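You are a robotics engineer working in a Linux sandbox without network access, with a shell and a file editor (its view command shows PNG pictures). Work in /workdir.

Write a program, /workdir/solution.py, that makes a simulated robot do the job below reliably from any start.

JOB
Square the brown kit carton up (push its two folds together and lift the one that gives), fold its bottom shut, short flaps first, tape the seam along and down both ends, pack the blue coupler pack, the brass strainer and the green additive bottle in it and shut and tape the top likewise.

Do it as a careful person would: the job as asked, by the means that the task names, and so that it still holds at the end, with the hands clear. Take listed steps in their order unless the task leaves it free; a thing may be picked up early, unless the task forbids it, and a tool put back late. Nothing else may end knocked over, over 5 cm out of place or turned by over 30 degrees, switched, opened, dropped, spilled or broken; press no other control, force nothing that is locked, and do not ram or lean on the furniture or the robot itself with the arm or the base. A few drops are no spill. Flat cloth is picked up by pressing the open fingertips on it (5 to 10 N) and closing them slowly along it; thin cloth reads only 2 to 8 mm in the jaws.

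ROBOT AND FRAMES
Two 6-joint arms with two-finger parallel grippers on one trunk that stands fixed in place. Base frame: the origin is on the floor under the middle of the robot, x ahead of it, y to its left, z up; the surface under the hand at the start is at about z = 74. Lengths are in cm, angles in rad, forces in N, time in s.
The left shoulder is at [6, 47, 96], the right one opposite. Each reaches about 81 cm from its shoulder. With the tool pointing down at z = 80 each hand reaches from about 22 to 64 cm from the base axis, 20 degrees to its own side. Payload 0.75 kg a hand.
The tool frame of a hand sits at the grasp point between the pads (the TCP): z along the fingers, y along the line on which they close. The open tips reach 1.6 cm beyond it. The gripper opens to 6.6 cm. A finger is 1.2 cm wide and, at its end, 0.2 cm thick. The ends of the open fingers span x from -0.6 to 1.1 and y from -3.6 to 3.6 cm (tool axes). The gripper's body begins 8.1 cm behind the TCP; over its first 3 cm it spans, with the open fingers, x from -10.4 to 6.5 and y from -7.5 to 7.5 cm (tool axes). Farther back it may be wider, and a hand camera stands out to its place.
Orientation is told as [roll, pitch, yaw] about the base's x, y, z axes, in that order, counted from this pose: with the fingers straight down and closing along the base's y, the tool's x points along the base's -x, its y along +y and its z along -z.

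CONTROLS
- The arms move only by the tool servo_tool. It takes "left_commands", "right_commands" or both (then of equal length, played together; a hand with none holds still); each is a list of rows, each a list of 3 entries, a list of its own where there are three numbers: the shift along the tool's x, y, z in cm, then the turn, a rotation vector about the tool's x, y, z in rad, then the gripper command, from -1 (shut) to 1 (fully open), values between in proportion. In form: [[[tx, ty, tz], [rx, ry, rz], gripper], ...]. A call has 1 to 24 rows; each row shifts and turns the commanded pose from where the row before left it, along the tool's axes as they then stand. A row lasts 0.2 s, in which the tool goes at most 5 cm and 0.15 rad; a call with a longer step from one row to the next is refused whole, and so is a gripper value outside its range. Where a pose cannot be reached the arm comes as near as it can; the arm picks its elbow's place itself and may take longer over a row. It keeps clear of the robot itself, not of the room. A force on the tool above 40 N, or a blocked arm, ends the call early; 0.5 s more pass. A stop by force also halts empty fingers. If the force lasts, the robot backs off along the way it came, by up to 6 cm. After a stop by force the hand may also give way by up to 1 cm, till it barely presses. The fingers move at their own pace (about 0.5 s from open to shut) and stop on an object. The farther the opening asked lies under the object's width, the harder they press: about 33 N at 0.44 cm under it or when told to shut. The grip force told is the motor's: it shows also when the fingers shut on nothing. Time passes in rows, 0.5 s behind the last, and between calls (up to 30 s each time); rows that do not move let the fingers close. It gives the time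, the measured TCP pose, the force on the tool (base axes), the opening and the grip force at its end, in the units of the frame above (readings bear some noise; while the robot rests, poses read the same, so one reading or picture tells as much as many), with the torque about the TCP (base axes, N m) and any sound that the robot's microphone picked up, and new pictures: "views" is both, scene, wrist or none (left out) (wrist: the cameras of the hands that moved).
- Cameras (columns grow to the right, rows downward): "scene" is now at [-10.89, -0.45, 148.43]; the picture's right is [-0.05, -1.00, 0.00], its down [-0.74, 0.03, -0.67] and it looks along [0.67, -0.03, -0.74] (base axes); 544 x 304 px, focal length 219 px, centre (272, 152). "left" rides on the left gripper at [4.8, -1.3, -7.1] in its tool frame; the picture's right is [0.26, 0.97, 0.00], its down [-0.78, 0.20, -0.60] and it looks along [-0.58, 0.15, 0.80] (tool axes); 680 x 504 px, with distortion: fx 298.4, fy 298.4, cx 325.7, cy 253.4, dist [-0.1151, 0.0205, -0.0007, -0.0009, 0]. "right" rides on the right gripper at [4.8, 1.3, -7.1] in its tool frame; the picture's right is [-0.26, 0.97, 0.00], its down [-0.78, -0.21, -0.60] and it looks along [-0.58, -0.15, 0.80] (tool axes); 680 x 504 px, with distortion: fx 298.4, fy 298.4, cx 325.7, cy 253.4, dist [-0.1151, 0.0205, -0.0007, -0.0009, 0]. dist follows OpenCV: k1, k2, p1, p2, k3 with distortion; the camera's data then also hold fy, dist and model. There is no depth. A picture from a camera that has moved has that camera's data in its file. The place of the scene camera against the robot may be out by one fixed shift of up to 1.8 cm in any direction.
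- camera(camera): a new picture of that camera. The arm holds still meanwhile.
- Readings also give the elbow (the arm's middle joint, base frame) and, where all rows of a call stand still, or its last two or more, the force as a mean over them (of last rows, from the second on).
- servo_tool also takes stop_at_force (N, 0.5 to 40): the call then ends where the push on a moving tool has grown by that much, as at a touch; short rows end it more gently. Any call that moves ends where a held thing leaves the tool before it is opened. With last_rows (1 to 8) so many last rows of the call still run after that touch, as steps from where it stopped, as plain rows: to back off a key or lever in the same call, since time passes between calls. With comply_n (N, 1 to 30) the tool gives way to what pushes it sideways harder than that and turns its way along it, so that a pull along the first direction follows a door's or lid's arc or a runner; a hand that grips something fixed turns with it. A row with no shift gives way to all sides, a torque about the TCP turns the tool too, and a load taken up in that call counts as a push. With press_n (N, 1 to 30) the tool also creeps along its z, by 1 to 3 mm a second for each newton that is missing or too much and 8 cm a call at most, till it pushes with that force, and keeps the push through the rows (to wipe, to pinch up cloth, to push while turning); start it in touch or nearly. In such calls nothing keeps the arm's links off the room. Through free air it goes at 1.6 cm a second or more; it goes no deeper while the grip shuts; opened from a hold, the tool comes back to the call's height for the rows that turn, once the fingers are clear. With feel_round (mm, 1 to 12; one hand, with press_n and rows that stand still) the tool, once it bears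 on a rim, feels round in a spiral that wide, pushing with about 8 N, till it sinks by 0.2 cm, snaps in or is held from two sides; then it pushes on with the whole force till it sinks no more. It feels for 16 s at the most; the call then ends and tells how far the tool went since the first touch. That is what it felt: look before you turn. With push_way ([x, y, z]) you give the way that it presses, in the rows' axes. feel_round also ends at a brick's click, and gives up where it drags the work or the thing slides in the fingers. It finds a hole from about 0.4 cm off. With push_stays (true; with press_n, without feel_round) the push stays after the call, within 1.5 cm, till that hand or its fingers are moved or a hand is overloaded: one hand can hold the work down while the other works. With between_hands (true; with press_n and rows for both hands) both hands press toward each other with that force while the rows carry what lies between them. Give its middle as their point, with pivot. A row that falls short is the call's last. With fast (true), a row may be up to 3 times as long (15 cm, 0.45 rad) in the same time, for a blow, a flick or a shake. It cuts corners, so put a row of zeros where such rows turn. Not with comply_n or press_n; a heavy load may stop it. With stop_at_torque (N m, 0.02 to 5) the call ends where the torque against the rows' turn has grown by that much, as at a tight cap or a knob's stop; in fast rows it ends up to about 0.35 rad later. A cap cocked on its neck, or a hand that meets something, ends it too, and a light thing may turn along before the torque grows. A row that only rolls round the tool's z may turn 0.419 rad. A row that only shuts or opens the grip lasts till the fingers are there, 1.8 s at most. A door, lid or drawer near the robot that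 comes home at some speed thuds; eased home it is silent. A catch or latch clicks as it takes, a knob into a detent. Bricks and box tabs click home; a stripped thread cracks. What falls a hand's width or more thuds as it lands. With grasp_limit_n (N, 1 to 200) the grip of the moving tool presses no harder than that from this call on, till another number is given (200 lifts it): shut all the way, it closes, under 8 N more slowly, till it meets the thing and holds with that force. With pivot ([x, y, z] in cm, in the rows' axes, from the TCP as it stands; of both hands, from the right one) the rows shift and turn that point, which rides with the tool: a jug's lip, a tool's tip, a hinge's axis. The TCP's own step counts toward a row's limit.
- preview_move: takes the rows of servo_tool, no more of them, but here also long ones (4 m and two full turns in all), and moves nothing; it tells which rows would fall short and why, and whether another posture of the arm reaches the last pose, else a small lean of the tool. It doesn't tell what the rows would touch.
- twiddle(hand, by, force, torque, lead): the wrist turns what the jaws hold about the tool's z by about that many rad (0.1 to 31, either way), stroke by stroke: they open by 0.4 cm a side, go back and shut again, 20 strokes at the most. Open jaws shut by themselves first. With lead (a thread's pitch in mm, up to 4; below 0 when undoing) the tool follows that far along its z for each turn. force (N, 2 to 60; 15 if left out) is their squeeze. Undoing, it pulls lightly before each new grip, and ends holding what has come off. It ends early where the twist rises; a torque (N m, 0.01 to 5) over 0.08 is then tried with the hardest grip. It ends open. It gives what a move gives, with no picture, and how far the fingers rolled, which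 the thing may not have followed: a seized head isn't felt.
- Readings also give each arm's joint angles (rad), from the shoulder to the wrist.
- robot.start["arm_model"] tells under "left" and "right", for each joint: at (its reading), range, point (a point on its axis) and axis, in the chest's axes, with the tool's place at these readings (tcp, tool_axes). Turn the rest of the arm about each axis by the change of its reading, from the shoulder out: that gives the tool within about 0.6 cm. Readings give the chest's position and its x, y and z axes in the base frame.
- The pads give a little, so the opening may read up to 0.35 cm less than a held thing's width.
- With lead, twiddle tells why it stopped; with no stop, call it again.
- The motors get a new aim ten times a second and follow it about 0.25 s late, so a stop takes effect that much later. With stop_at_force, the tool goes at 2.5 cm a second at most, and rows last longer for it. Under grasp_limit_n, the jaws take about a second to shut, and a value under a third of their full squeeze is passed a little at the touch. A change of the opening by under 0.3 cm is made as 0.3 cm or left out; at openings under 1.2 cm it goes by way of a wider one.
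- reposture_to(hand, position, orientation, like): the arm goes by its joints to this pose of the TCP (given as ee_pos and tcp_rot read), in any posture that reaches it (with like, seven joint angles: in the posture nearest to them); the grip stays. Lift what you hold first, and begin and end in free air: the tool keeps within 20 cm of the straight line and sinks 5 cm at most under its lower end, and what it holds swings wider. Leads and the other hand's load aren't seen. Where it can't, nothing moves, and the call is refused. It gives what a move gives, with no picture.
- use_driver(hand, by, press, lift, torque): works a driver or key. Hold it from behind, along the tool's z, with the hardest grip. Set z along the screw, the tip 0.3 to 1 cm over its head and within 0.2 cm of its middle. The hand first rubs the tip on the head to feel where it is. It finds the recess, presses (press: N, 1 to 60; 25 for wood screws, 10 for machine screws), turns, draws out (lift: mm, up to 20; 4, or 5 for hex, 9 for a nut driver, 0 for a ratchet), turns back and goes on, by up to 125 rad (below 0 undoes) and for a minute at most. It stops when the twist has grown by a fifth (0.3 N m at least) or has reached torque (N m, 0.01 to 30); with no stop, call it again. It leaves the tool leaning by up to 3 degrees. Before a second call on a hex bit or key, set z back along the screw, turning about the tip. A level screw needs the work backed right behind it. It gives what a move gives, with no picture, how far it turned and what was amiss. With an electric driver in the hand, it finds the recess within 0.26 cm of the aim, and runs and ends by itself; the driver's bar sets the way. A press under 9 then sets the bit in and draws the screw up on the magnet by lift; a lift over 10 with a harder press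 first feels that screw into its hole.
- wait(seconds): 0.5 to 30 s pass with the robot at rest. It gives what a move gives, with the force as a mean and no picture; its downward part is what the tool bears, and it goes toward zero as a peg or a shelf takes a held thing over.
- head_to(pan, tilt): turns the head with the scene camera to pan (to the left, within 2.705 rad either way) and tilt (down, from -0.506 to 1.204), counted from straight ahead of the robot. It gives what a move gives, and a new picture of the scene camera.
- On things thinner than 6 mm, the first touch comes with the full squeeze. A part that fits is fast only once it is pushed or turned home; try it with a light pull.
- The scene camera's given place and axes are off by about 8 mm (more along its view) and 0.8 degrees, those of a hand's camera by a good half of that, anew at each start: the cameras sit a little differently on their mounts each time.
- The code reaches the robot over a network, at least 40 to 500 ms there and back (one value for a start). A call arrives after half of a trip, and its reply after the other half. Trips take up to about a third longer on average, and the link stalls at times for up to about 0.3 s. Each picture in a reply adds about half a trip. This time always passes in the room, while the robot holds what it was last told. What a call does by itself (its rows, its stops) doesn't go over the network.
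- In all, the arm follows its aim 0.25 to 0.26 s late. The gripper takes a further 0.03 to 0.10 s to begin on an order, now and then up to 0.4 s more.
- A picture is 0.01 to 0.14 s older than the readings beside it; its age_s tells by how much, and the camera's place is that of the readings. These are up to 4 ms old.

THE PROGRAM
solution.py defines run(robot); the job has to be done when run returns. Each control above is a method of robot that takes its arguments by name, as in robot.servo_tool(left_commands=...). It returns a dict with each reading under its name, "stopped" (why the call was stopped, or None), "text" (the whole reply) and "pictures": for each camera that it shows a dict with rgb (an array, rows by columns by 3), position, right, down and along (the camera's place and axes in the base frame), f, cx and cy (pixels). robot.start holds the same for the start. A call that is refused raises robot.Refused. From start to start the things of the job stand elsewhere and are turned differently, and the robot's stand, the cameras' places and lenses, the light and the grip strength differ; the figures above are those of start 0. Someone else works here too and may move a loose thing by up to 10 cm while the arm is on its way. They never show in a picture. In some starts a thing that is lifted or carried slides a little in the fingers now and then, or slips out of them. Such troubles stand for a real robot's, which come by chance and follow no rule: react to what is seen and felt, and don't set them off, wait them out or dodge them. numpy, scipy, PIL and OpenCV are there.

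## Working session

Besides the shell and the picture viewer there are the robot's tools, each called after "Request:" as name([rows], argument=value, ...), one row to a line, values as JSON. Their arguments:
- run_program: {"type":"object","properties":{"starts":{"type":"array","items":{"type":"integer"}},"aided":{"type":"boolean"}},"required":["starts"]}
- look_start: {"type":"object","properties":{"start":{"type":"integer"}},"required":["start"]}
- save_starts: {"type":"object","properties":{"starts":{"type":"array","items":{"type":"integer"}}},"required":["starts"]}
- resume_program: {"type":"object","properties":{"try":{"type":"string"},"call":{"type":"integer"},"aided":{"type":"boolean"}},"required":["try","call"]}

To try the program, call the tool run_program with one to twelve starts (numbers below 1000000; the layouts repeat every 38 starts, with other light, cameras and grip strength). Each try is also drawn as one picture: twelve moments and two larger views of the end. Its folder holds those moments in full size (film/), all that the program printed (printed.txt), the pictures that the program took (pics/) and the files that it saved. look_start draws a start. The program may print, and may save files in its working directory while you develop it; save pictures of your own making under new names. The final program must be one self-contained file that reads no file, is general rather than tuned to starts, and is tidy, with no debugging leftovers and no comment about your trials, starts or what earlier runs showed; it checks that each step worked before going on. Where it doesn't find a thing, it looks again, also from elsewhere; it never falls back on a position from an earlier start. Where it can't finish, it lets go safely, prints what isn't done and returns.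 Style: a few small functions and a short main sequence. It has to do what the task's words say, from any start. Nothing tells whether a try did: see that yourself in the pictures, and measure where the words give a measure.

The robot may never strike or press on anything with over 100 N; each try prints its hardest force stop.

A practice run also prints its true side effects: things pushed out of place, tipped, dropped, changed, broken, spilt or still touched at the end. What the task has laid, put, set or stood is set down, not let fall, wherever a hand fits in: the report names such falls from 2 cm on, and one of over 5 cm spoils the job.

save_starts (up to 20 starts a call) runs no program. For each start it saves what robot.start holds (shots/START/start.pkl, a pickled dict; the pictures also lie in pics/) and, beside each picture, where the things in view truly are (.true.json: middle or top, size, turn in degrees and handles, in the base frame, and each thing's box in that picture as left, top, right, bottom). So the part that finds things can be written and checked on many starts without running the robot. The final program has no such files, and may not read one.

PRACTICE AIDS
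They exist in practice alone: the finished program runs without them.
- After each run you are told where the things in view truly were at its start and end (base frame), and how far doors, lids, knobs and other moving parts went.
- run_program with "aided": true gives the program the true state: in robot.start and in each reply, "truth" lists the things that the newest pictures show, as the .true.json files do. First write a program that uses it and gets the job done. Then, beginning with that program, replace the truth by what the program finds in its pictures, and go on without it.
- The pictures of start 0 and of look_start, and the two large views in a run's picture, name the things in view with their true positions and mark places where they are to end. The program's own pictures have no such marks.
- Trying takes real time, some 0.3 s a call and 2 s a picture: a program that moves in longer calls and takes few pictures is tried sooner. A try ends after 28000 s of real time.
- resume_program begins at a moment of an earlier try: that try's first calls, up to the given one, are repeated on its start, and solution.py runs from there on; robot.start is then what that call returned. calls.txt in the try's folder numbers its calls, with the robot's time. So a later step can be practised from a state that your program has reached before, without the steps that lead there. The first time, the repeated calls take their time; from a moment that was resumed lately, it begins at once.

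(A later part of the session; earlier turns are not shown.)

Request:
run_program(starts=[256,257,258,259,260,261,262,263,264,265,266,267])

```text
start 256: the program ran to its end; ended at 837 s after 379 calls; force stops 0; side effects: none; picture: runs/087_start256/film.png
truly, at the start (base frame, cm): brown kit carton middle [44.4, -13.8, 74.2], turned -99.0 degrees; blue coupler pack middle [53.0, 8.1, 75.7], turned -37.0 degrees; brown kit carton inside top [39.5, -13.0, 81.8], turned -99.0 degrees; brass strainer middle [35.1, 13.5, 75.2], turned 141.0 degrees; green additive bottle middle [52.5, 21.6, 77.9], turned 173.0 degrees; brown kit carton back bottom flap middle [32.7, -27.1, 75.1], turned to 0.0 degrees (shut 90.0, open 0.0); brown kit carton back wall middle [41.9, -28.6, 75.1], turned to 178.0 degrees (shut 90.0, open 0.0); brown kit carton front bottom flap middle [35.1, -12.3, 74.2], turned to 0.0 degrees (shut 90.0, open 0.0); brown kit carton left bottom flap middle [36.0, -8.9, 74.8], turned to 0.0 degrees (shut 90.0, open 0.0); brown kit carton left wall middle [44.9, -10.4, 74.8], turned to 2.0 degrees (shut 90.0, open 0.0); brown kit carton back top flap middle [51.2, -30.1, 75.1], turned to 0.0 degrees (shut 90.0, open 0.0); brown kit carton front top flap middle [53.6, -15.3, 74.2], turned to 0.0 degrees (shut 90.0, open 0.0); brown kit carton left top flap middle [53.8, -11.8, 74.8], turned to 0.0 degrees (shut 90.0, open 0.0); red tape gun middle [46.4, -53.8, 76.9], turned 5.0 degrees
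truly, at the end (base frame, cm): brown kit carton middle [34.4, -12.4, 79.7], turned 152.0 degrees; blue coupler pack middle [41.6, -8.1, 76.4], turned -116.0 degrees; brown kit carton inside top [38.0, -5.7, 74.8], turned 152.0 degrees; brass strainer middle [32.2, -6.7, 75.8], turned 153.0 degrees; green additive bottle middle [37.8, -1.9, 78.2], turned -114.0 degrees; red tape gun middle [47.4, -54.3, 76.9], turned 9.0 degrees; brown kit carton front top flap middle [36.2, -9.1, 85.3], turned to 90.2 degrees (shut 90.0, open 0.0); brown kit carton left top flap middle [44.1, -9.1, 84.8], turned to 91.3 degrees (shut 90.0, open 0.0); brown kit carton left wall middle [47.6, -10.7, 79.7], turned to 87.4 degrees (shut 90.0, open 0.0)
truly, parts that move: brown kit carton back bottom flap turns from 90 (shut) to 0 (open) degrees: 0 at the start, 0 to 90.3 on the way, 90 at the end; brown kit carton back wall turns from 90 (shut) to 0 (open) degrees: 178 at the start, 45 to 178 on the way, 92.6 at the end; brown kit carton front bottom flap turns from 90 (shut) to 0 (open) degrees: 0 at the start, 0 to 90.4 on the way, 90 at the end; brown kit carton left bottom flap turns from 90 (shut) to 0 (open) degrees: 0 at the start, 0 to 163.3 on the way, 89.7 at the end; brown kit carton left wall turns from 90 (shut) to 0 (open) degrees: 2 at the start, 2 to 135 on the way, 87.4 at the end; brown kit carton back top flap turns from 90 (shut) to 0 (open) degrees: 0 at the start, -98.9 to 90.4 on the way, 90.3 at the end; brown kit carton front top flap turns from 90 (shut) to 0 (open) degrees: 0 at the start, -97.4 to 90.4 on the way, 90.2 at the end; brown kit carton left top flap turns from 90 (shut) to 0 (open) degrees: 0 at the start, 0 to 157.7 on the way, 91.3 at the end
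The carton is packed and taped.

start 257: the program ran to its end; ended at 829 s after 374 calls; force stops 0; side effects: none; picture: runs/087_start257/film.png
truly, at the start (base frame, cm): brown kit carton middle [39.6, -21.2, 74.2], turned -65.0 degrees; blue coupler pack middle [39.4, 20.7, 75.7], turned 1.0 degrees; brown kit carton inside top [35.1, -23.4, 81.8], turned -65.0 degrees; brass strainer middle [61.7, 10.0, 75.2], turned 121.0 degrees; green additive bottle middle [39.3, 0.3, 77.9], turned -56.0 degrees; brown kit carton front bottom flap middle [31.1, -25.3, 74.2], turned to 0.0 degrees (shut 90.0, open 0.0); brown kit carton left bottom flap middle [30.0, -21.9, 74.8], turned to 0.0 degrees (shut 90.0, open 0.0); brown kit carton left wall middle [38.1, -18.1, 74.8], turned to 2.0 degrees (shut 90.0, open 0.0); brown kit carton back bottom flap middle [37.5, -38.8, 75.1], turned to 0.0 degrees (shut 90.0, open 0.0); brown kit carton back wall middle [46.0, -34.8, 75.1], turned to 178.0 degrees (shut 90.0, open 0.0); brown kit carton left top flap middle [46.2, -14.2, 74.8], turned to 0.0 degrees (shut 90.0, open 0.0); brown kit carton front top flap middle [48.1, -17.2, 74.2], turned to 0.0 degrees (shut 90.0, open 0.0); brown kit carton back top flap middle [54.5, -30.8, 75.1], turned to 0.0 degrees (shut 90.0, open 0.0); red tape gun middle [46.4, -58.8, 76.9], turned 5.0 degrees
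truly, at the end (base frame, cm): brown kit carton middle [34.1, -12.7, 79.7], turned 151.0 degrees; blue coupler pack middle [40.8, -9.1, 76.4], turned 62.0 degrees; brown kit carton inside top [37.9, -6.0, 74.8], turned 151.0 degrees; brass strainer middle [32.7, -5.5, 75.8], turned -27.0 degrees; green additive bottle middle [37.6, -2.2, 78.3], turned 58.0 degrees; red tape gun middle [47.3, -59.4, 76.9], turned 6.0 degrees; brown kit carton front top flap middle [36.0, -9.3, 85.3], turned to 90.3 degrees (shut 90.0, open 0.0); brown kit carton left top flap middle [43.9, -9.6, 84.8], turned to 92.0 degrees (shut 90.0, open 0.0); brown kit carton left wall middle [47.3, -11.3, 79.7], turned to 87.5 degrees (shut 90.0, open 0.0)
truly, parts that move: brown kit carton front bottom flap turns from 90 (shut) to 0 (open) degrees: 0 at the start, 0 to 90.4 on the way, 90 at the end; brown kit carton left bottom flap turns from 90 (shut) to 0 (open) degrees: 0 at the start, 0 to 164.2 on the way, 89.7 at the end; brown kit carton left wall turns from 90 (shut) to 0 (open) degrees: 2 at the start, 2 to 135 on the way, 87.5 at the end; brown kit carton back bottom flap turns from 90 (shut) to 0 (open) degrees: 0 at the start, 0 to 90.3 on the way, 90 at the end; brown kit carton back wall turns from 90 (shut) to 0 (open) degrees: 178 at the start, 45 to 178 on the way, 92.5 at the end; brown kit carton left top flap turns from 90 (shut) to 0 (open) degrees: 0 at the start, 0 to 159 on the way, 92 at the end; brown kit carton front top flap turns from 90 (shut) to 0 (open) degrees: 0 at the start, -98 to 90.4 on the way, 90.3 at the end; brown kit carton back top flap turns from 90 (shut) to 0 (open) degrees: 0 at the start, -97.8 to 90.4 on the way, 90.1 at the end
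The carton is packed and taped.

start 258: the program ran to its end; ended at 767 s after 368 calls; force stops 0; side effects: none; picture: runs/087_start258/film.png
truly, at the start (base frame, cm): brown kit carton middle [41.1, -4.3, 74.2], turned -90.0 degrees; blue coupler pack middle [62.0, 28.2, 75.7], turned 45.0 degrees; brown kit carton inside top [36.2, -4.2, 81.8], turned -90.0 degrees; brass strainer middle [39.3, 30.5, 75.2], turned 1.0 degrees; green additive bottle middle [45.5, 23.3, 77.9], turned -98.0 degrees; brown kit carton left bottom flap middle [32.2, -0.7, 74.8], turned to 0.0 degrees (shut 90.0, open 0.0); brown kit carton front bottom flap middle [31.8, -4.2, 74.2], turned to 0.0 degrees (shut 90.0, open 0.0); brown kit carton left wall middle [41.2, -0.8, 74.8], turned to 2.0 degrees (shut 90.0, open 0.0); brown kit carton back bottom flap middle [31.7, -19.2, 75.1], turned to 0.0 degrees (shut 90.0, open 0.0); brown kit carton back wall middle [41.1, -19.3, 75.1], turned to 178.0 degrees (shut 90.0, open 0.0); brown kit carton left top flap middle [50.1, -0.8, 74.8], turned to 0.0 degrees (shut 90.0, open 0.0); brown kit carton front top flap middle [50.5, -4.3, 74.2], turned to 0.0 degrees (shut 90.0, open 0.0); brown kit carton back top flap middle [50.4, -19.3, 75.1], turned to 0.0 degrees (shut 90.0, open 0.0); red tape gun middle [41.4, -38.8, 76.9], turned 5.0 degrees
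truly, at the end (base frame, cm): brown kit carton middle [34.8, -12.2, 79.7], turned 153.0 degrees; blue coupler pack middle [41.8, -8.8, 76.4], turned 62.0 degrees; brown kit carton inside top [38.3, -5.4, 74.8], turned 153.0 degrees; brass strainer middle [33.5, -6.4, 75.8], turned -27.0 degrees; green additive bottle middle [38.0, -1.9, 78.2], turned -116.0 degrees; red tape gun middle [41.9, -38.9, 76.9], turned 6.0 degrees; brown kit carton front top flap middle [36.5, -8.8, 85.3], turned to 90.3 degrees (shut 90.0, open 0.0); brown kit carton left top flap middle [44.5, -8.7, 84.9], turned to 90.4 degrees (shut 90.0, open 0.0); brown kit carton left wall middle [47.9, -10.3, 79.7], turned to 87.4 degrees (shut 90.0, open 0.0)
truly, parts that move: brown kit carton left bottom flap turns from 90 (shut) to 0 (open) degrees: 0 at the start, 0 to 162.9 on the way, 89.7 at the end; brown kit carton front bottom flap turns from 90 (shut) to 0 (open) degrees: 0 at the start, 0 to 90.4 on the way, 90 at the end; brown kit carton left wall turns from 90 (shut) to 0 (open) degrees: 2 at the start, 2 to 135 on the way, 87.4 at the end; brown kit carton back bottom flap turns from 90 (shut) to 0 (open) degrees: 0 at the start, 0 to 90.3 on the way, 90 at the end; brown kit carton back wall turns from 90 (shut) to 0 (open) degrees: 178 at the start, 45 to 178 on the way, 92.6 at the end; brown kit carton left top flap turns from 90 (shut) to 0 (open) degrees: 0 at the start, 0 to 155 on the way, 90.4 at the end; brown kit carton front top flap turns from 90 (shut) to 0 (open) degrees: 0 at the start, -98.2 to 90.3 on the way, 90.3 at the end; brown kit carton back top flap turns from 90 (shut) to 0 (open) degrees: 0 at the start, -92.8 to 90 on the way, 90 at the end
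The carton is packed and taped.

start 259: the program ran to its end; ended at 919 s after 390 calls; force stops 0; side effects: none; picture: runs/087_start259/film.png
truly, at the start (base frame, cm): brown kit carton middle [40.5, -12.2, 74.2], turned -71.0 degrees; blue coupler pack middle [53.9, 29.1, 75.7], turned -105.0 degrees; brown kit carton inside top [35.8, -13.8, 81.8], turned -71.0 degrees; brass strainer middle [37.2, 19.0, 75.2], turned 99.0 degrees; green additive bottle middle [37.0, 10.0, 77.9], turned 174.0 degrees; brown kit carton back bottom flap middle [36.5, -29.5, 75.1], turned to 0.0 degrees (shut 90.0, open 0.0); brown kit carton front bottom flap middle [31.6, -15.3, 74.2], turned to 0.0 degrees (shut 90.0, open 0.0); brown kit carton left bottom flap middle [30.8, -11.8, 74.8], turned to 0.0 degrees (shut 90.0, open 0.0); brown kit carton back wall middle [45.3, -26.4, 75.1], turned to 178.0 degrees (shut 90.0, open 0.0); brown kit carton left wall middle [39.3, -8.9, 74.8], turned to 2.0 degrees (shut 90.0, open 0.0); brown kit carton back top flap middle [54.2, -23.4, 75.1], turned to 0.0 degrees (shut 90.0, open 0.0); brown kit carton front top flap middle [49.4, -9.2, 74.2], turned to 0.0 degrees (shut 90.0, open 0.0); brown kit carton left top flap middle [47.9, -6.0, 74.8], turned to 0.0 degrees (shut 90.0, open 0.0); red tape gun middle [41.4, -48.8, 76.9], turned 5.0 degrees
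truly, at the end (base frame, cm): brown kit carton middle [34.4, -12.5, 79.7], turned 153.0 degrees; blue coupler pack middle [41.4, -8.9, 76.4], turned -117.0 degrees; brown kit carton inside top [38.0, -5.7, 74.8], turned 153.0 degrees; brass strainer middle [33.0, -6.7, 75.8], turned 157.0 degrees; green additive bottle middle [38.1, -2.7, 78.2], turned -115.0 degrees; red tape gun middle [42.2, -48.8, 76.9], turned 7.0 degrees; brown kit carton front top flap middle [36.2, -9.1, 85.3], turned to 90.1 degrees (shut 90.0, open 0.0); brown kit carton left top flap middle [44.2, -9.1, 84.6], turned to 94.3 degrees (shut 90.0, open 0.0); brown kit carton left wall middle [47.7, -10.7, 79.7], turned to 88.0 degrees (shut 90.0, open 0.0)
truly, parts that move: brown kit carton back bottom flap turns from 90 (shut) to 0 (open) degrees: 0 at the start, 0 to 90.3 on the way, 90 at the end; brown kit carton front bottom flap turns from 90 (shut) to 0 (open) degrees: 0 at the start, 0 to 90.3 on the way, 90 at the end; brown kit carton left bottom flap turns from 90 (shut) to 0 (open) degrees: 0 at the start, 0 to 153.2 on the way, 89.7 at the end; brown kit carton back wall turns from 90 (shut) to 0 (open) degrees: 178 at the start, 45 to 178 on the way, 92 at the end; brown kit carton left wall turns from 90 (shut) to 0 (open) degrees: 2 at the start, 2 to 135 on the way, 88 at the end; brown kit carton back top flap turns from 90 (shut) to 0 (open) degrees: 0 at the start, -93.3 to 90.3 on the way, 90.3 at the end; brown kit carton front top flap turns from 90 (shut) to 0 (open) degrees: 0 at the start, -99.6 to 90.3 on the way, 90.1 at the end; brown kit carton left top flap turns from 90 (shut) to 0 (open) degrees: 0 at the start, 0 to 156.1 on the way, 94.3 at the end
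Trouble: the brass strainer has been moved.
The carton is packed and taped.

start 260: the program ran to its end; ended at 812 s after 392 calls; force stops 0; side effects: none; picture: runs/087_start260/film.png
truly, at the start (base frame, cm): brown kit carton middle [51.0, -14.1, 74.2], turned -82.0 degrees; blue coupler pack middle [46.1, 26.0, 75.7], turned 34.0 degrees; brown kit carton inside top [46.0, -14.8, 81.8], turned -82.0 degrees; brass strainer middle [35.5, 15.4, 75.2], turned 37.0 degrees; green additive bottle middle [45.7, 10.4, 77.9], turned -160.0 degrees; brown kit carton left bottom flap middle [41.6, -11.8, 74.8], turned to 0.0 degrees (shut 90.0, open 0.0); brown kit carton left wall middle [50.5, -10.6, 74.8], turned to 2.0 degrees (shut 90.0, open 0.0); brown kit carton front bottom flap middle [41.7, -15.3, 74.2], turned to 0.0 degrees (shut 90.0, open 0.0); brown kit carton left top flap middle [59.4, -9.4, 74.8], turned to 0.0 degrees (shut 90.0, open 0.0); brown kit carton back bottom flap middle [43.7, -30.2, 75.1], turned to 0.0 degrees (shut 90.0, open 0.0); brown kit carton front top flap middle [60.3, -12.8, 74.2], turned to 0.0 degrees (shut 90.0, open 0.0)
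truly, at the end (base frame, cm): brown kit carton middle [33.9, -12.3, 79.7], turned 152.0 degrees; blue coupler pack middle [41.3, -7.9, 76.4], turned 62.0 degrees; brown kit carton inside top [37.5, -5.5, 74.8], turned 152.0 degrees; brass strainer middle [32.8, -5.7, 75.8], turned -18.0 degrees; green additive bottle middle [37.7, -2.1, 78.3], turned -115.0 degrees; red tape gun middle [48.4, -54.3, 76.9], turned 5.0 degrees; brown kit carton front top flap middle [35.7, -8.9, 85.3], turned to 90.2 degrees (shut 90.0, open 0.0); brown kit carton left top flap middle [43.8, -9.0, 84.9], turned to 90.0 degrees (shut 90.0, open 0.0); brown kit carton left wall middle [47.2, -10.7, 79.7], turned to 88.5 degrees (shut 90.0, open 0.0)
truly, parts that move: brown kit carton left bottom flap turns from 90 (shut) to 0 (open) degrees: 0 at the start, 0 to 163.1 on the way, 89.7 at the end; brown kit carton left wall turns from 90 (shut) to 0 (open) degrees: 2 at the start, 2 to 135 on the way, 88.5 at the end; brown kit carton front bottom flap turns from 90 (shut) to 0 (open) degrees: 0 at the start, 0 to 90.4 on the way, 90 at the end; brown kit carton left top flap turns from 90 (shut) to 0 (open) degrees: 0 at the start, 0 to 147.3 on the way, 90 at the end; brown kit carton back bottom flap turns from 90 (shut) to 0 (open) degrees: 0 at the start, 0 to 90.3 on the way, 90 at the end; brown kit carton front top flap turns from 90 (shut) to 0 (open) degrees: 0 at the start, -93.9 to 90.3 on the way, 90.2 at the end; brown kit carton back wall turns from 90 (shut) to 0 (open) degrees: 178 at the start, 45 to 178 on the way, 91.5 at the end; brown kit carton back top flap turns from 90 (shut) to 0 (open) degrees: 0 at the start, -98.9 to 90.4 on the way, 90.3 at the end
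The carton is packed and taped.

start 261: the program ran to its end; ended at 796 s after 374 calls; force stops 0; side effects: none; picture: runs/087_start261/film.png
truly, at the start (base frame, cm): blue coupler pack middle [60.2, 16.9, 75.7], turned -53.0 degrees; brown kit carton inside top [41.0, -20.7, 81.8], turned -67.0 degrees; brass strainer middle [56.7, 1.2, 75.2], turned -164.0 degrees; green additive bottle middle [42.8, 13.4, 77.9], turned 176.0 degrees; brown kit carton back bottom flap middle [42.8, -36.2, 75.1], turned to 0.0 degrees (shut 90.0, open 0.0); brown kit carton front bottom flap middle [37.0, -22.4, 74.2], turned to 0.0 degrees (shut 90.0, open 0.0); brown kit carton left bottom flap middle [35.9, -19.0, 74.8], turned to 0.0 degrees (shut 90.0, open 0.0); brown kit carton back wall middle [51.4, -32.6, 75.1], turned to 178.0 degrees (shut 90.0, open 0.0); brown kit carton left wall middle [44.2, -15.5, 74.8], turned to 2.0 degrees (shut 90.0, open 0.0); brown kit carton back top flap middle [60.1, -28.9, 75.1], turned to 0.0 degrees (shut 90.0, open 0.0); brown kit carton left top flap middle [52.5, -12.0, 74.8], turned to 0.0 degrees (shut 90.0, open 0.0); red tape gun middle [51.4, -58.8, 76.9], turned 5.0 degrees
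truly, at the end (base frame, cm): brown kit carton middle [34.1, -12.6, 79.7], turned 152.0 degrees; blue coupler pack middle [41.5, -8.4, 76.4], turned -116.0 degrees; brown kit carton inside top [37.6, -5.8, 74.8], turned 152.0 degrees; brass strainer middle [33.4, -6.5, 75.8], turned 152.0 degrees; green additive bottle middle [38.0, -2.6, 78.2], turned -117.0 degrees; red tape gun middle [51.5, -59.7, 76.9], turned 7.0 degrees; brown kit carton front top flap middle [35.8, -9.2, 85.3], turned to 90.3 degrees (shut 90.0, open 0.0); brown kit carton left top flap middle [43.8, -9.2, 84.9], turned to 90.8 degrees (shut 90.0, open 0.0); brown kit carton left wall middle [47.3, -10.8, 79.7], turned to 87.5 degrees (shut 90.0, open 0.0)
truly, parts that move: brown kit carton back bottom flap turns from 90 (shut) to 0 (open) degrees: 0 at the start, 0 to 90.5 on the way, 90 at the end; brown kit carton front bottom flap turns from 90 (shut) to 0 (open) degrees: 0 at the start, 0 to 90.6 on the way, 90 at the end; brown kit carton left bottom flap turns from 90 (shut) to 0 (open) degrees: 0 at the start, 0 to 168.4 on the way, 89.7 at the end; brown kit carton back wall turns from 90 (shut) to 0 (open) degrees: 178 at the start, 45 to 178 on the way, 92.5 at the end; brown kit carton left wall turns from 90 (shut) to 0 (open) degrees: 2 at the start, 2 to 135 on the way, 87.5 at the end; brown kit carton back top flap turns from 90 (shut) to 0 (open) degrees: 0 at the start, -97.7 to 90.3 on the way, 90.3 at the end; brown kit carton left top flap turns from 90 (shut) to 0 (open) degrees: 0 at the start, 0 to 159.9 on the way, 90.8 at the end; brown kit carton front top flap turns from 90 (shut) to 0 (open) degrees: 0 at the start, -101.4 to 90.3 on the way, 90.3 at the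 end
The carton is packed and taped.

start 262: the program ran to its end; ended at 1412 s after 585 calls; force stops 0; side effects: none; picture: runs/087_start262/film.png
truly, at the start (base frame, cm): brown kit carton middle [39.7, -7.9, 74.2], turned -98.0 degrees; blue coupler pack middle [40.7, 27.3, 75.7], turned -9.0 degrees; brown kit carton inside top [34.8, -7.2, 81.8], turned -98.0 degrees; brass strainer middle [45.6, 15.6, 75.2], turned 167.0 degrees; green additive bottle middle [58.7, 16.6, 77.9], turned -157.0 degrees; brown kit carton left bottom flap middle [31.3, -3.2, 74.8], turned to 0.0 degrees (shut 90.0, open 0.0); brown kit carton front bottom flap middle [30.4, -6.6, 74.2], turned to 0.0 degrees (shut 90.0, open 0.0); brown kit carton left wall middle [40.2, -4.4, 74.8], turned to 2.0 degrees (shut 90.0, open 0.0); brown kit carton back bottom flap middle [28.4, -21.4, 75.1], turned to 0.0 degrees (shut 90.0, open 0.0); brown kit carton back wall middle [37.7, -22.7, 75.1], turned to 178.0 degrees (shut 90.0, open 0.0); brown kit carton left top flap middle [49.1, -5.6, 74.8], turned to 0.0 degrees (shut 90.0, open 0.0); brown kit carton front top flap middle [49.0, -9.2, 74.2], turned to 0.0 degrees (shut 90.0, open 0.0); brown kit carton back top flap middle [46.9, -24.0, 75.1], turned to 0.0 degrees (shut 90.0, open 0.0); leaflet middle [74.5, -21.4, 87.3], turned -85.0 degrees; red tape gun middle [41.4, -48.8, 76.9], turned 5.0 degrees
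truly, at the end (base frame, cm): brown kit carton middle [33.4, -11.2, 79.7], turned 151.0 degrees; blue coupler pack middle [40.5, -7.6, 76.4], turned -121.0 degrees; brown kit carton inside top [37.1, -4.5, 74.8], turned 151.0 degrees; brass strainer middle [32.6, -5.2, 75.8], turned 152.0 degrees; green additive bottle middle [36.9, -1.4, 78.2], turned -119.0 degrees; red tape gun middle [42.3, -49.1, 76.9], turned 6.0 degrees; brown kit carton front top flap middle [35.3, -7.9, 85.3], turned to 90.0 degrees (shut 90.0, open 0.0); brown kit carton left top flap middle [43.2, -8.0, 84.8], turned to 91.8 degrees (shut 90.0, open 0.0); brown kit carton left wall middle [46.7, -9.7, 79.7], turned to 87.4 degrees (shut 90.0, open 0.0)
truly, parts that move: brown kit carton left bottom flap turns from 90 (shut) to 0 (open) degrees: 0 at the start, 0 to 157.7 on the way, 89.7 at the end; brown kit carton front bottom flap turns from 90 (shut) to 0 (open) degrees: 0 at the start, 0 to 90.4 on the way, 90 at the end; brown kit carton left wall turns from 90 (shut) to 0 (open) degrees: 2 at the start, 2 to 135 on the way, 87.4 at the end; brown kit carton back bottom flap turns from 90 (shut) to 0 (open) degrees: 0 at the start, 0 to 90.3 on the way, 90 at the end; brown kit carton back wall turns from 90 (shut) to 0 (open) degrees: 178 at the start, 45 to 178 on the way, 92.6 at the end; brown kit carton left top flap turns from 90 (shut) to 0 (open) degrees: 0 at the start, 0 to 153.3 on the way, 91.8 at the end; brown kit carton front top flap turns from 90 (shut) to 0 (open) degrees: 0 at the start, -96.9 to 90.4 on the way, 90 at the end; brown kit carton back top flap turns from 90 (shut) to 0 (open) degrees: 0 at the start, -95.2 to 90.3 on the way, 90.3 at the end
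Trouble: an arm was stopped on its way.
Trouble: the tape does not cover the seam and both ends.
Trouble: the tape does not cover the seam and both ends.
The carton is packed and taped.

start 263: the program ran to its end; ended at 907 s after 382 calls; force stops 0; side effects: none; picture: runs/087_start263/film.png
truly, at the start (base frame, cm): blue coupler pack middle [32.9, 17.3, 75.7], turned -6.0 degrees; brown kit carton inside top [39.8, -8.1, 81.8], turned -115.0 degrees; brass strainer middle [58.5, 21.3, 75.2], turned -94.0 degrees; green additive bottle middle [57.1, 13.8, 77.9], turned -160.0 degrees; brown kit carton back bottom flap middle [29.4, -19.8, 75.1], turned to 0.0 degrees (shut 90.0, open 0.0); brown kit carton back wall middle [37.9, -23.8, 75.1], turned to 178.0 degrees (shut 90.0, open 0.0); brown kit carton front bottom flap middle [35.8, -6.3, 74.2], turned to 0.0 degrees (shut 90.0, open 0.0); brown kit carton left bottom flap middle [37.7, -3.3, 74.8], turned to 0.0 degrees (shut 90.0, open 0.0); brown kit carton left wall middle [45.8, -7.1, 74.8], turned to 2.0 degrees (shut 90.0, open 0.0); brown kit carton back top flap middle [46.4, -27.8, 75.1], turned to 0.0 degrees (shut 90.0, open 0.0); brown kit carton front top flap middle [52.8, -14.2, 74.2], turned to 0.0 degrees (shut 90.0, open 0.0); brown kit carton left top flap middle [53.9, -10.9, 74.8], turned to 0.0 degrees (shut 90.0, open 0.0); red tape gun middle [41.4, -48.8, 76.9], turned 5.0 degrees
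truly, at the end (base frame, cm): brown kit carton middle [34.5, -12.5, 79.7], turned 151.0 degrees; blue coupler pack middle [41.6, -8.8, 76.4], turned -116.0 degrees; brown kit carton inside top [38.2, -5.8, 74.8], turned 151.0 degrees; brass strainer middle [33.6, -6.4, 75.8], turned -27.0 degrees; green additive bottle middle [38.5, -2.0, 78.3], turned -117.0 degrees; red tape gun middle [42.1, -48.8, 76.9], turned 5.0 degrees; brown kit carton front top flap middle [36.3, -9.2, 85.3], turned to 90.3 degrees (shut 90.0, open 0.0); brown kit carton left top flap middle [44.3, -9.3, 84.6], turned to 94.9 degrees (shut 90.0, open 0.0); brown kit carton left wall middle [47.7, -10.9, 79.7], turned to 87.6 degrees (shut 90.0, open 0.0)
truly, parts that move: brown kit carton back bottom flap turns from 90 (shut) to 0 (open) degrees: 0 at the start, 0 to 90.4 on the way, 90 at the end; brown kit carton back wall turns from 90 (shut) to 0 (open) degrees: 178 at the start, 45 to 178 on the way, 92.4 at the end; brown kit carton front bottom flap turns from 90 (shut) to 0 (open) degrees: 0 at the start, 0 to 90.4 on the way, 90 at the end; brown kit carton left bottom flap turns from 90 (shut) to 0 (open) degrees: 0 at the start, 0 to 158.2 on the way, 89.7 at the end; brown kit carton left wall turns from 90 (shut) to 0 (open) degrees: 2 at the start, 2 to 135 on the way, 87.6 at the end; brown kit carton back top flap turns from 90 (shut) to 0 (open) degrees: 0 at the start, -95.3 to 90.3 on the way, 90.3 at the end; brown kit carton front top flap turns from 90 (shut) to 0 (open) degrees: 0 at the start, -101.6 to 90.4 on the way, 90.3 at the end; brown kit carton left top flap turns from 90 (shut) to 0 (open) degrees: 0 at the start, 0 to 157.9 on the way, 94.9 at the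 end
The carton is packed and taped.

start 264: the program ran to its end; ended at 798 s after 372 calls; force stops 0; side effects: none; picture: runs/087_start264/film.png
truly, at the start (base frame, cm): brown kit carton middle [38.3, -9.5, 74.2], turned -111.0 degrees; blue coupler pack middle [54.0, 14.1, 75.7], turned 20.0 degrees; brown kit carton inside top [33.7, -7.7, 81.8], turned -111.0 degrees; brass strainer middle [30.7, 13.6, 75.2], turned 119.0 degrees; green additive bottle middle [43.2, 14.4, 77.9], turned 38.0 degrees; brown kit carton back wall middle [33.0, -23.5, 75.1], turned to 178.0 degrees (shut 90.0, open 0.0); brown kit carton back top flap middle [41.7, -26.8, 75.1], turned to 0.0 degrees (shut 90.0, open 0.0); brown kit carton back bottom flap middle [24.2, -20.1, 75.1], turned to 0.0 degrees (shut 90.0, open 0.0); brown kit carton left wall middle [39.6, -6.2, 74.8], turned to 2.0 degrees (shut 90.0, open 0.0); brown kit carton front top flap middle [47.1, -12.8, 74.2], turned to 0.0 degrees (shut 90.0, open 0.0); brown kit carton left top flap middle [48.0, -9.4, 74.8], turned to 0.0 degrees (shut 90.0, open 0.0); brown kit carton front bottom flap middle [29.6, -6.1, 74.2], turned to 0.0 degrees (shut 90.0, open 0.0); brown kit carton left bottom flap middle [31.2, -3.0, 74.8], turned to 0.0 degrees (shut 90.0, open 0.0); red tape gun middle [41.4, -48.8, 76.9], turned 5.0 degrees; leaflet middle [70.3, -20.8, 87.3], turned -86.0 degrees
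truly, at the end (base frame, cm): brown kit carton middle [34.4, -13.0, 79.7], turned 153.0 degrees; blue coupler pack middle [41.6, -9.5, 76.4], turned 63.0 degrees; brown kit carton inside top [37.9, -6.1, 74.8], turned 153.0 degrees; brass strainer middle [33.2, -7.3, 75.8], turned 153.0 degrees; green additive bottle middle [37.9, -3.1, 78.3], turned 62.0 degrees; red tape gun middle [41.6, -49.1, 76.9], turned 4.0 degrees; brown kit carton front top flap middle [36.2, -9.6, 85.3], turned to 90.4 degrees (shut 90.0, open 0.0); brown kit carton left top flap middle [44.2, -9.4, 84.7], turned to 93.2 degrees (shut 90.0, open 0.0); brown kit carton left wall middle [47.7, -11.0, 79.8], turned to 87.9 degrees (shut 90.0, open 0.0)
truly, parts that move: brown kit carton back wall turns from 90 (shut) to 0 (open) degrees: 178 at the start, 45 to 178 on the way, 92.1 at the end; brown kit carton back top flap turns from 90 (shut) to 0 (open) degrees: 0 at the start, -91.9 to 90.3 on the way, 90.3 at the end; brown kit carton back bottom flap turns from 90 (shut) to 0 (open) degrees: 0 at the start, 0 to 89.9 on the way, 89.9 at the end; brown kit carton left wall turns from 90 (shut) to 0 (open) degrees: 2 at the start, 2 to 135 on the way, 87.9 at the end; brown kit carton front top flap turns from 90 (shut) to 0 (open) degrees: 0 at the start, -99.1 to 90.4 on the way, 90.4 at the end; brown kit carton left top flap turns from 90 (shut) to 0 (open) degrees: 0 at the start, 0 to 158 on the way, 93.2 at the end; brown kit carton front bottom flap turns from 90 (shut) to 0 (open) degrees: 0 at the start, 0 to 90.3 on the way, 89.9 at the end; brown kit carton left bottom flap turns from 90 (shut) to 0 (open) degrees: 0 at the start, 0 to 153.8 on the way, 89.7 at the end
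The carton is packed and taped.

start 265: the program ran to its end; ended at 765 s after 374 calls; force stops 0; side effects: none; picture: runs/087_start265/film.png
truly, at the start (base frame, cm): brown kit carton middle [46.4, -11.2, 74.2], turned -95.0 degrees; blue coupler pack middle [54.5, 14.0, 75.7], turned 87.0 degrees; brown kit carton inside top [41.4, -10.8, 81.8], turned -95.0 degrees; brass strainer middle [30.8, 12.9, 75.2], turned -171.0 degrees; green additive bottle middle [42.1, 10.6, 77.9], turned 141.0 degrees; brown kit carton back bottom flap middle [35.8, -25.4, 75.1], turned to 0.0 degrees (shut 90.0, open 0.0); brown kit carton back wall middle [45.1, -26.2, 75.1], turned to 178.0 degrees (shut 90.0, open 0.0); brown kit carton front bottom flap middle [37.0, -10.4, 74.2], turned to 0.0 degrees (shut 90.0, open 0.0); brown kit carton left bottom flap middle [37.7, -7.0, 74.8], turned to 0.0 degrees (shut 90.0, open 0.0); brown kit carton left wall middle [46.6, -7.7, 74.8], turned to 2.0 degrees (shut 90.0, open 0.0); brown kit carton back top flap middle [54.5, -26.9, 75.1], turned to 0.0 degrees (shut 90.0, open 0.0); brown kit carton front top flap middle [55.7, -12.0, 74.2], turned to 0.0 degrees (shut 90.0, open 0.0); brown kit carton left top flap middle [55.6, -8.4, 74.8], turned to 0.0 degrees (shut 90.0, open 0.0); red tape gun middle [41.4, -48.8, 76.9], turned 5.0 degrees; leaflet middle [70.9, -7.4, 87.3], turned -88.0 degrees
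truly, at the end (base frame, cm): brown kit carton middle [35.1, -12.4, 79.7], turned 153.0 degrees; blue coupler pack middle [42.4, -8.2, 76.4], turned 64.0 degrees; brown kit carton inside top [38.6, -5.5, 74.8], turned 153.0 degrees; brass strainer middle [34.0, -6.8, 75.8], turned 155.0 degrees; green additive bottle middle [38.3, -2.5, 78.3], turned -114.0 degrees; red tape gun middle [41.7, -49.0, 76.9], turned 6.0 degrees; brown kit carton front top flap middle [36.8, -9.0, 85.3], turned to 90.4 degrees (shut 90.0, open 0.0); brown kit carton left top flap middle [44.8, -8.9, 84.6], turned to 95.1 degrees (shut 90.0, open 0.0); brown kit carton left wall middle [48.3, -10.4, 79.7], turned to 87.5 degrees (shut 90.0, open 0.0)
truly, parts that move: brown kit carton back bottom flap turns from 90 (shut) to 0 (open) degrees: 0 at the start, 0 to 90.4 on the way, 90 at the end; brown kit carton back wall turns from 90 (shut) to 0 (open) degrees: 178 at the start, 45 to 178 on the way, 92.5 at the end; brown kit carton front bottom flap turns from 90 (shut) to 0 (open) degrees: 0 at the start, 0 to 90.3 on the way, 90 at the end; brown kit carton left bottom flap turns from 90 (shut) to 0 (open) degrees: 0 at the start, 0 to 160.1 on the way, 89.7 at the end; brown kit carton left wall turns from 90 (shut) to 0 (open) degrees: 2 at the start, 2 to 135 on the way, 87.5 at the end; brown kit carton back top flap turns from 90 (shut) to 0 (open) degrees: 0 at the start, -94.4 to 90.4 on the way, 90.4 at the end; brown kit carton front top flap turns from 90 (shut) to 0 (open) degrees: 0 at the start, -99.4 to 90.5 on the way, 90.4 at the end; brown kit carton left top flap turns from 90 (shut) to 0 (open) degrees: 0 at the start, 0 to 160.5 on the way, 95.1 at the end
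The carton is packed and taped.

start 266: the program ran to its end; ended at 941 s after 369 calls; force stops 0; side effects: none; picture: runs/087_start266/film.png
truly, at the start (base frame, cm): brown kit carton middle [38.8, -14.6, 74.2], turned -91.0 degrees; blue coupler pack middle [55.1, 21.7, 75.7], turned 148.0 degrees; brown kit carton inside top [33.9, -14.5, 81.8], turned -91.0 degrees; brass strainer middle [31.5, 16.9, 75.2], turned -129.0 degrees; green additive bottle middle [44.6, 13.0, 77.9], turned 0.0 degrees; brown kit carton left bottom flap middle [29.9, -11.0, 74.8], turned to 0.0 degrees (shut 90.0, open 0.0); brown kit carton front bottom flap middle [29.5, -14.5, 74.2], turned to 0.0 degrees (shut 90.0, open 0.0); brown kit carton left wall middle [38.9, -11.1, 74.8], turned to 2.0 degrees (shut 90.0, open 0.0); brown kit carton back bottom flap middle [29.2, -29.4, 75.1], turned to 0.0 degrees (shut 90.0, open 0.0); brown kit carton left top flap middle [47.9, -11.3, 74.8], turned to 0.0 degrees (shut 90.0, open 0.0); brown kit carton back wall middle [38.5, -29.6, 75.1], turned to 178.0 degrees (shut 90.0, open 0.0); brown kit carton front top flap middle [48.2, -14.8, 74.2], turned to 0.0 degrees (shut 90.0, open 0.0); brown kit carton back top flap middle [47.9, -29.8, 75.1], turned to 0.0 degrees (shut 90.0, open 0.0)
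truly, at the end (base frame, cm): brown kit carton middle [35.0, -12.2, 79.7], turned 152.0 degrees; blue coupler pack middle [41.6, -8.5, 76.4], turned 66.0 degrees; brown kit carton inside top [38.6, -5.5, 74.8], turned 152.0 degrees; brass strainer middle [33.1, -6.3, 75.8], turned 154.0 degrees; green additive bottle middle [38.3, -2.5, 78.2], turned 64.0 degrees; red tape gun middle [46.6, -54.0, 76.9], turned 4.0 degrees; brown kit carton front top flap middle [36.8, -8.9, 85.3], turned to 90.3 degrees (shut 90.0, open 0.0); brown kit carton left top flap middle [44.8, -8.9, 84.5], turned to 96.4 degrees (shut 90.0, open 0.0); brown kit carton left wall middle [48.2, -10.5, 79.7], turned to 87.4 degrees (shut 90.0, open 0.0)
truly, parts that move: brown kit carton left bottom flap turns from 90 (shut) to 0 (open) degrees: 0 at the start, 0 to 161.3 on the way, 89.7 at the end; brown kit carton front bottom flap turns from 90 (shut) to 0 (open) degrees: 0 at the start, 0 to 90.4 on the way, 90 at the end; brown kit carton left wall turns from 90 (shut) to 0 (open) degrees: 2 at the start, 2 to 135 on the way, 87.4 at the end; brown kit carton back bottom flap turns from 90 (shut) to 0 (open) degrees: 0 at the start, 0 to 90.4 on the way, 90 at the end; brown kit carton left top flap turns from 90 (shut) to 0 (open) degrees: 0 at the start, 0 to 159.1 on the way, 96.4 at the end; brown kit carton back wall turns from 90 (shut) to 0 (open) degrees: 178 at the start, 45 to 178 on the way, 92.6 at the end; brown kit carton front top flap turns from 90 (shut) to 0 (open) degrees: 0 at the start, -100.3 to 90.5 on the way, 90.3 at the end; brown kit carton back top flap turns from 90 (shut) to 0 (open) degrees: 0 at the start, -95 to 90.3 on the way, 90.3 at the end
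The carton is packed and taped.

start 267: the program ran to its end; ended at 886 s after 399 calls; force stops 0; side effects: none; picture: runs/087_start267/film.png
truly, at the start (base frame, cm): brown kit carton middle [46.5, -10.3, 74.2], turned -77.0 degrees; blue coupler pack middle [36.0, 28.2, 75.7], turned -98.0 degrees; brown kit carton inside top [41.7, -11.5, 81.8], turned -77.0 degrees; brass strainer middle [37.2, 15.6, 75.2], turned -108.0 degrees; green additive bottle middle [52.7, 14.4, 77.9], turned 85.0 degrees; brown kit carton left bottom flap middle [36.9, -9.0, 74.8], turned to 0.0 degrees (shut 90.0, open 0.0); brown kit carton front bottom flap middle [37.4, -12.5, 74.2], turned to 0.0 degrees (shut 90.0, open 0.0); brown kit carton left wall middle [45.7, -6.9, 74.8], turned to 2.0 degrees (shut 90.0, open 0.0); brown kit carton back bottom flap middle [40.8, -27.1, 75.1], turned to 0.0 degrees (shut 90.0, open 0.0); brown kit carton back wall middle [50.0, -24.9, 75.1], turned to 178.0 degrees (shut 90.0, open 0.0); brown kit carton left top flap middle [54.4, -4.8, 74.8], turned to 0.0 degrees (shut 90.0, open 0.0); brown kit carton front top flap middle [55.6, -8.2, 74.2], turned to 0.0 degrees (shut 90.0, open 0.0); brown kit carton back top flap middle [59.1, -22.7, 75.1], turned to 0.0 degrees (shut 90.0, open 0.0); leaflet middle [74.4, -14.7, 87.3], turned -88.0 degrees; red tape gun middle [41.4, -48.8, 76.9], turned 5.0 degrees
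truly, at the end (base frame, cm): brown kit carton middle [34.7, -12.3, 79.7], turned 153.0 degrees; blue coupler pack middle [41.9, -7.9, 76.4], turned -115.0 degrees; brown kit carton inside top [38.2, -5.4, 74.8], turned 153.0 degrees; brass strainer middle [33.2, -6.7, 75.8], turned 157.0 degrees; green additive bottle middle [37.9, -2.2, 78.3], turned 63.0 degrees; red tape gun middle [43.1, -49.2, 76.9], turned 7.0 degrees; brown kit carton front top flap middle [36.5, -8.9, 85.3], turned to 90.2 degrees (shut 90.0, open 0.0); brown kit carton left top flap middle [44.4, -8.8, 84.9], turned to 90.9 degrees (shut 90.0, open 0.0); brown kit carton left wall middle [47.9, -10.4, 79.7], turned to 87.5 degrees (shut 90.0, open 0.0)
truly, parts that move: brown kit carton left bottom flap turns from 90 (shut) to 0 (open) degrees: 0 at the start, 0 to 161.5 on the way, 89.7 at the end; brown kit carton front bottom flap turns from 90 (shut) to 0 (open) degrees: 0 at the start, 0 to 90.4 on the way, 90 at the end; brown kit carton left wall turns from 90 (shut) to 0 (open) degrees: 2 at the start, 2 to 135 on the way, 87.5 at the end; brown kit carton back bottom flap turns from 90 (shut) to 0 (open) degrees: 0 at the start, 0 to 90.4 on the way, 90 at the end; brown kit carton back wall turns from 90 (shut) to 0 (open) degrees: 178 at the start, 45 to 178 on the way, 92.5 at the end; brown kit carton left top flap turns from 90 (shut) to 0 (open) degrees: 0 at the start, 0 to 172 on the way, 90.9 at the end; brown kit carton front top flap turns from 90 (shut) to 0 (open) degrees: 0 at the start, -96.4 to 90.3 on the way, 90.2 at the end; brown kit carton back top flap turns from 90 (shut) to 0 (open) degrees: 0 at the start, -96.1 to 90.4 on the way, 90.4 at the end
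Trouble: the blue coupler pack has been moved.
The carton is packed and taped.
```

```bash
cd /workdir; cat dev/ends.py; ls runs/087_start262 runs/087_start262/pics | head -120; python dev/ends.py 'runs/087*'
```

```text
# usage: ends.py GLOB.. : inspection pictures (scene crop + wrist crop) of plain runs -> tmp/a.png
import sys,glob,os,json,cv2,numpy as np
def px(j,p):
    d=np.array(p)-j['position']; z=d@j['along']; return j['cx']+j['f']*(d@j['right'])/z, j['cy']+j['f']*(d@j['down'])/z
tiles=[]
for d in sorted(sum((glob.glob(a) for a in sys.argv[1:]),[])):
    for f in sorted(glob.glob(d+'/pics/*_right.png')):
        n=int(os.path.basename(f)[:3]); has=lambda k:os.path.exists('%s/pics/%03d_scene.png'%(d,k)); m=[k for k in range(n-1,n-4,-1) if has(k) and has(k-1)]
        if n<100 or not m or json.load(open(f[:-3]+'json'))['position'][0]<48: continue
        s='%s/pics/%03d_scene'%(d,m[0])
        js,jw=json.load(open(s+'.json')),json.load(open(f[:-3]+'json'))
        top=jw['position'][2]-15
        a=cv2.getRectSubPix(cv2.imread(s+'.png'),(int(js['f']*.42),int(js['f']*.48)),px(js,[36,-5,top-1.5]))
        b=cv2.getRectSubPix(cv2.imread(f),(300,343),px(jw,[48,-10.5,top-3]))
        g=lambda im:np.clip(im*(150/np.percentile(im,60)),0,255).astype(np.uint8)
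        t=np.hstack([cv2.resize(g(i),(168,192),interpolation=cv2.INTER_CUBIC) for i in (a,b)])
        cv2.putText(t,'%s:%d'%(d[-3:],n),(2,14),0,.5,(255,0,0),2); tiles.append(t)
while len(tiles)%4: tiles.append(tiles[0]*0)
cv2.imwrite('tmp/a.png',np.vstack([np.hstack(tiles[i:i+4]) for i in range(0,len(tiles),4)])); print(len(tiles))
runs/087_start262:
calls.txt
film
film.png
pics
printed.txt
solution.py

runs/087_start262/pics:
000_left.json
000_left.png
000_right.json
000_right.png
000_scene.json
000_scene.png
005_scene.json
005_scene.png
006_left.json
006_left.png
006_right.json
006_right.png
008_left.json
008_left.png
008_right.json
008_right.png
009_left.json
009_left.png
009_right.json
009_right.png
011_left.json
011_left.png
011_right.json
011_right.png
012_left.json
012_left.png
012_right.json
012_right.png
014_scene.json
014_scene.png
017_scene.json
017_scene.png
018_scene.json
018_scene.png
019_left.json
019_left.png
020_left.json
020_left.png
042_scene.json
042_scene.png
043_left.json
043_left.png
044_left.json
044_left.png
064_scene.json
064_scene.png
065_left.json
065_left.png
067_left.json
067_left.png
088_scene.json
088_scene.png
090_scene.json
090_scene.png
091_scene.json
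091_scene.png
100_scene.json
100_scene.png
101_scene.json
101_scene.png
103_scene.json
103_scene.png
126_scene.json
126_scene.png
128_scene.json
128_scene.png
143_scene.json
143_scene.png
146_scene.json
146_scene.png
148_scene.json
148_scene.png
168_scene.json
168_scene.png
176_scene.json
176_scene.png
178_right.json
178_right.png
185_scene.json
185_scene.png
188_scene.json
188_scene.png
230_scene.json
230_scene.png
232_scene.json
232_scene.png
233_scene.json
233_scene.png
235_right.json
235_right.png
239_scene.json
239_scene.png
254_scene.json
254_scene.png
258_scene.json
258_scene.png
262_scene.json
262_scene.png
265_scene.json
265_scene.png
266_scene.json
266_scene.png
268_left.json
268_left.png
269_left.json
269_left.png
270_left.json
270_left.png
285_scene.json
285_scene.png
286_scene.json
28
```

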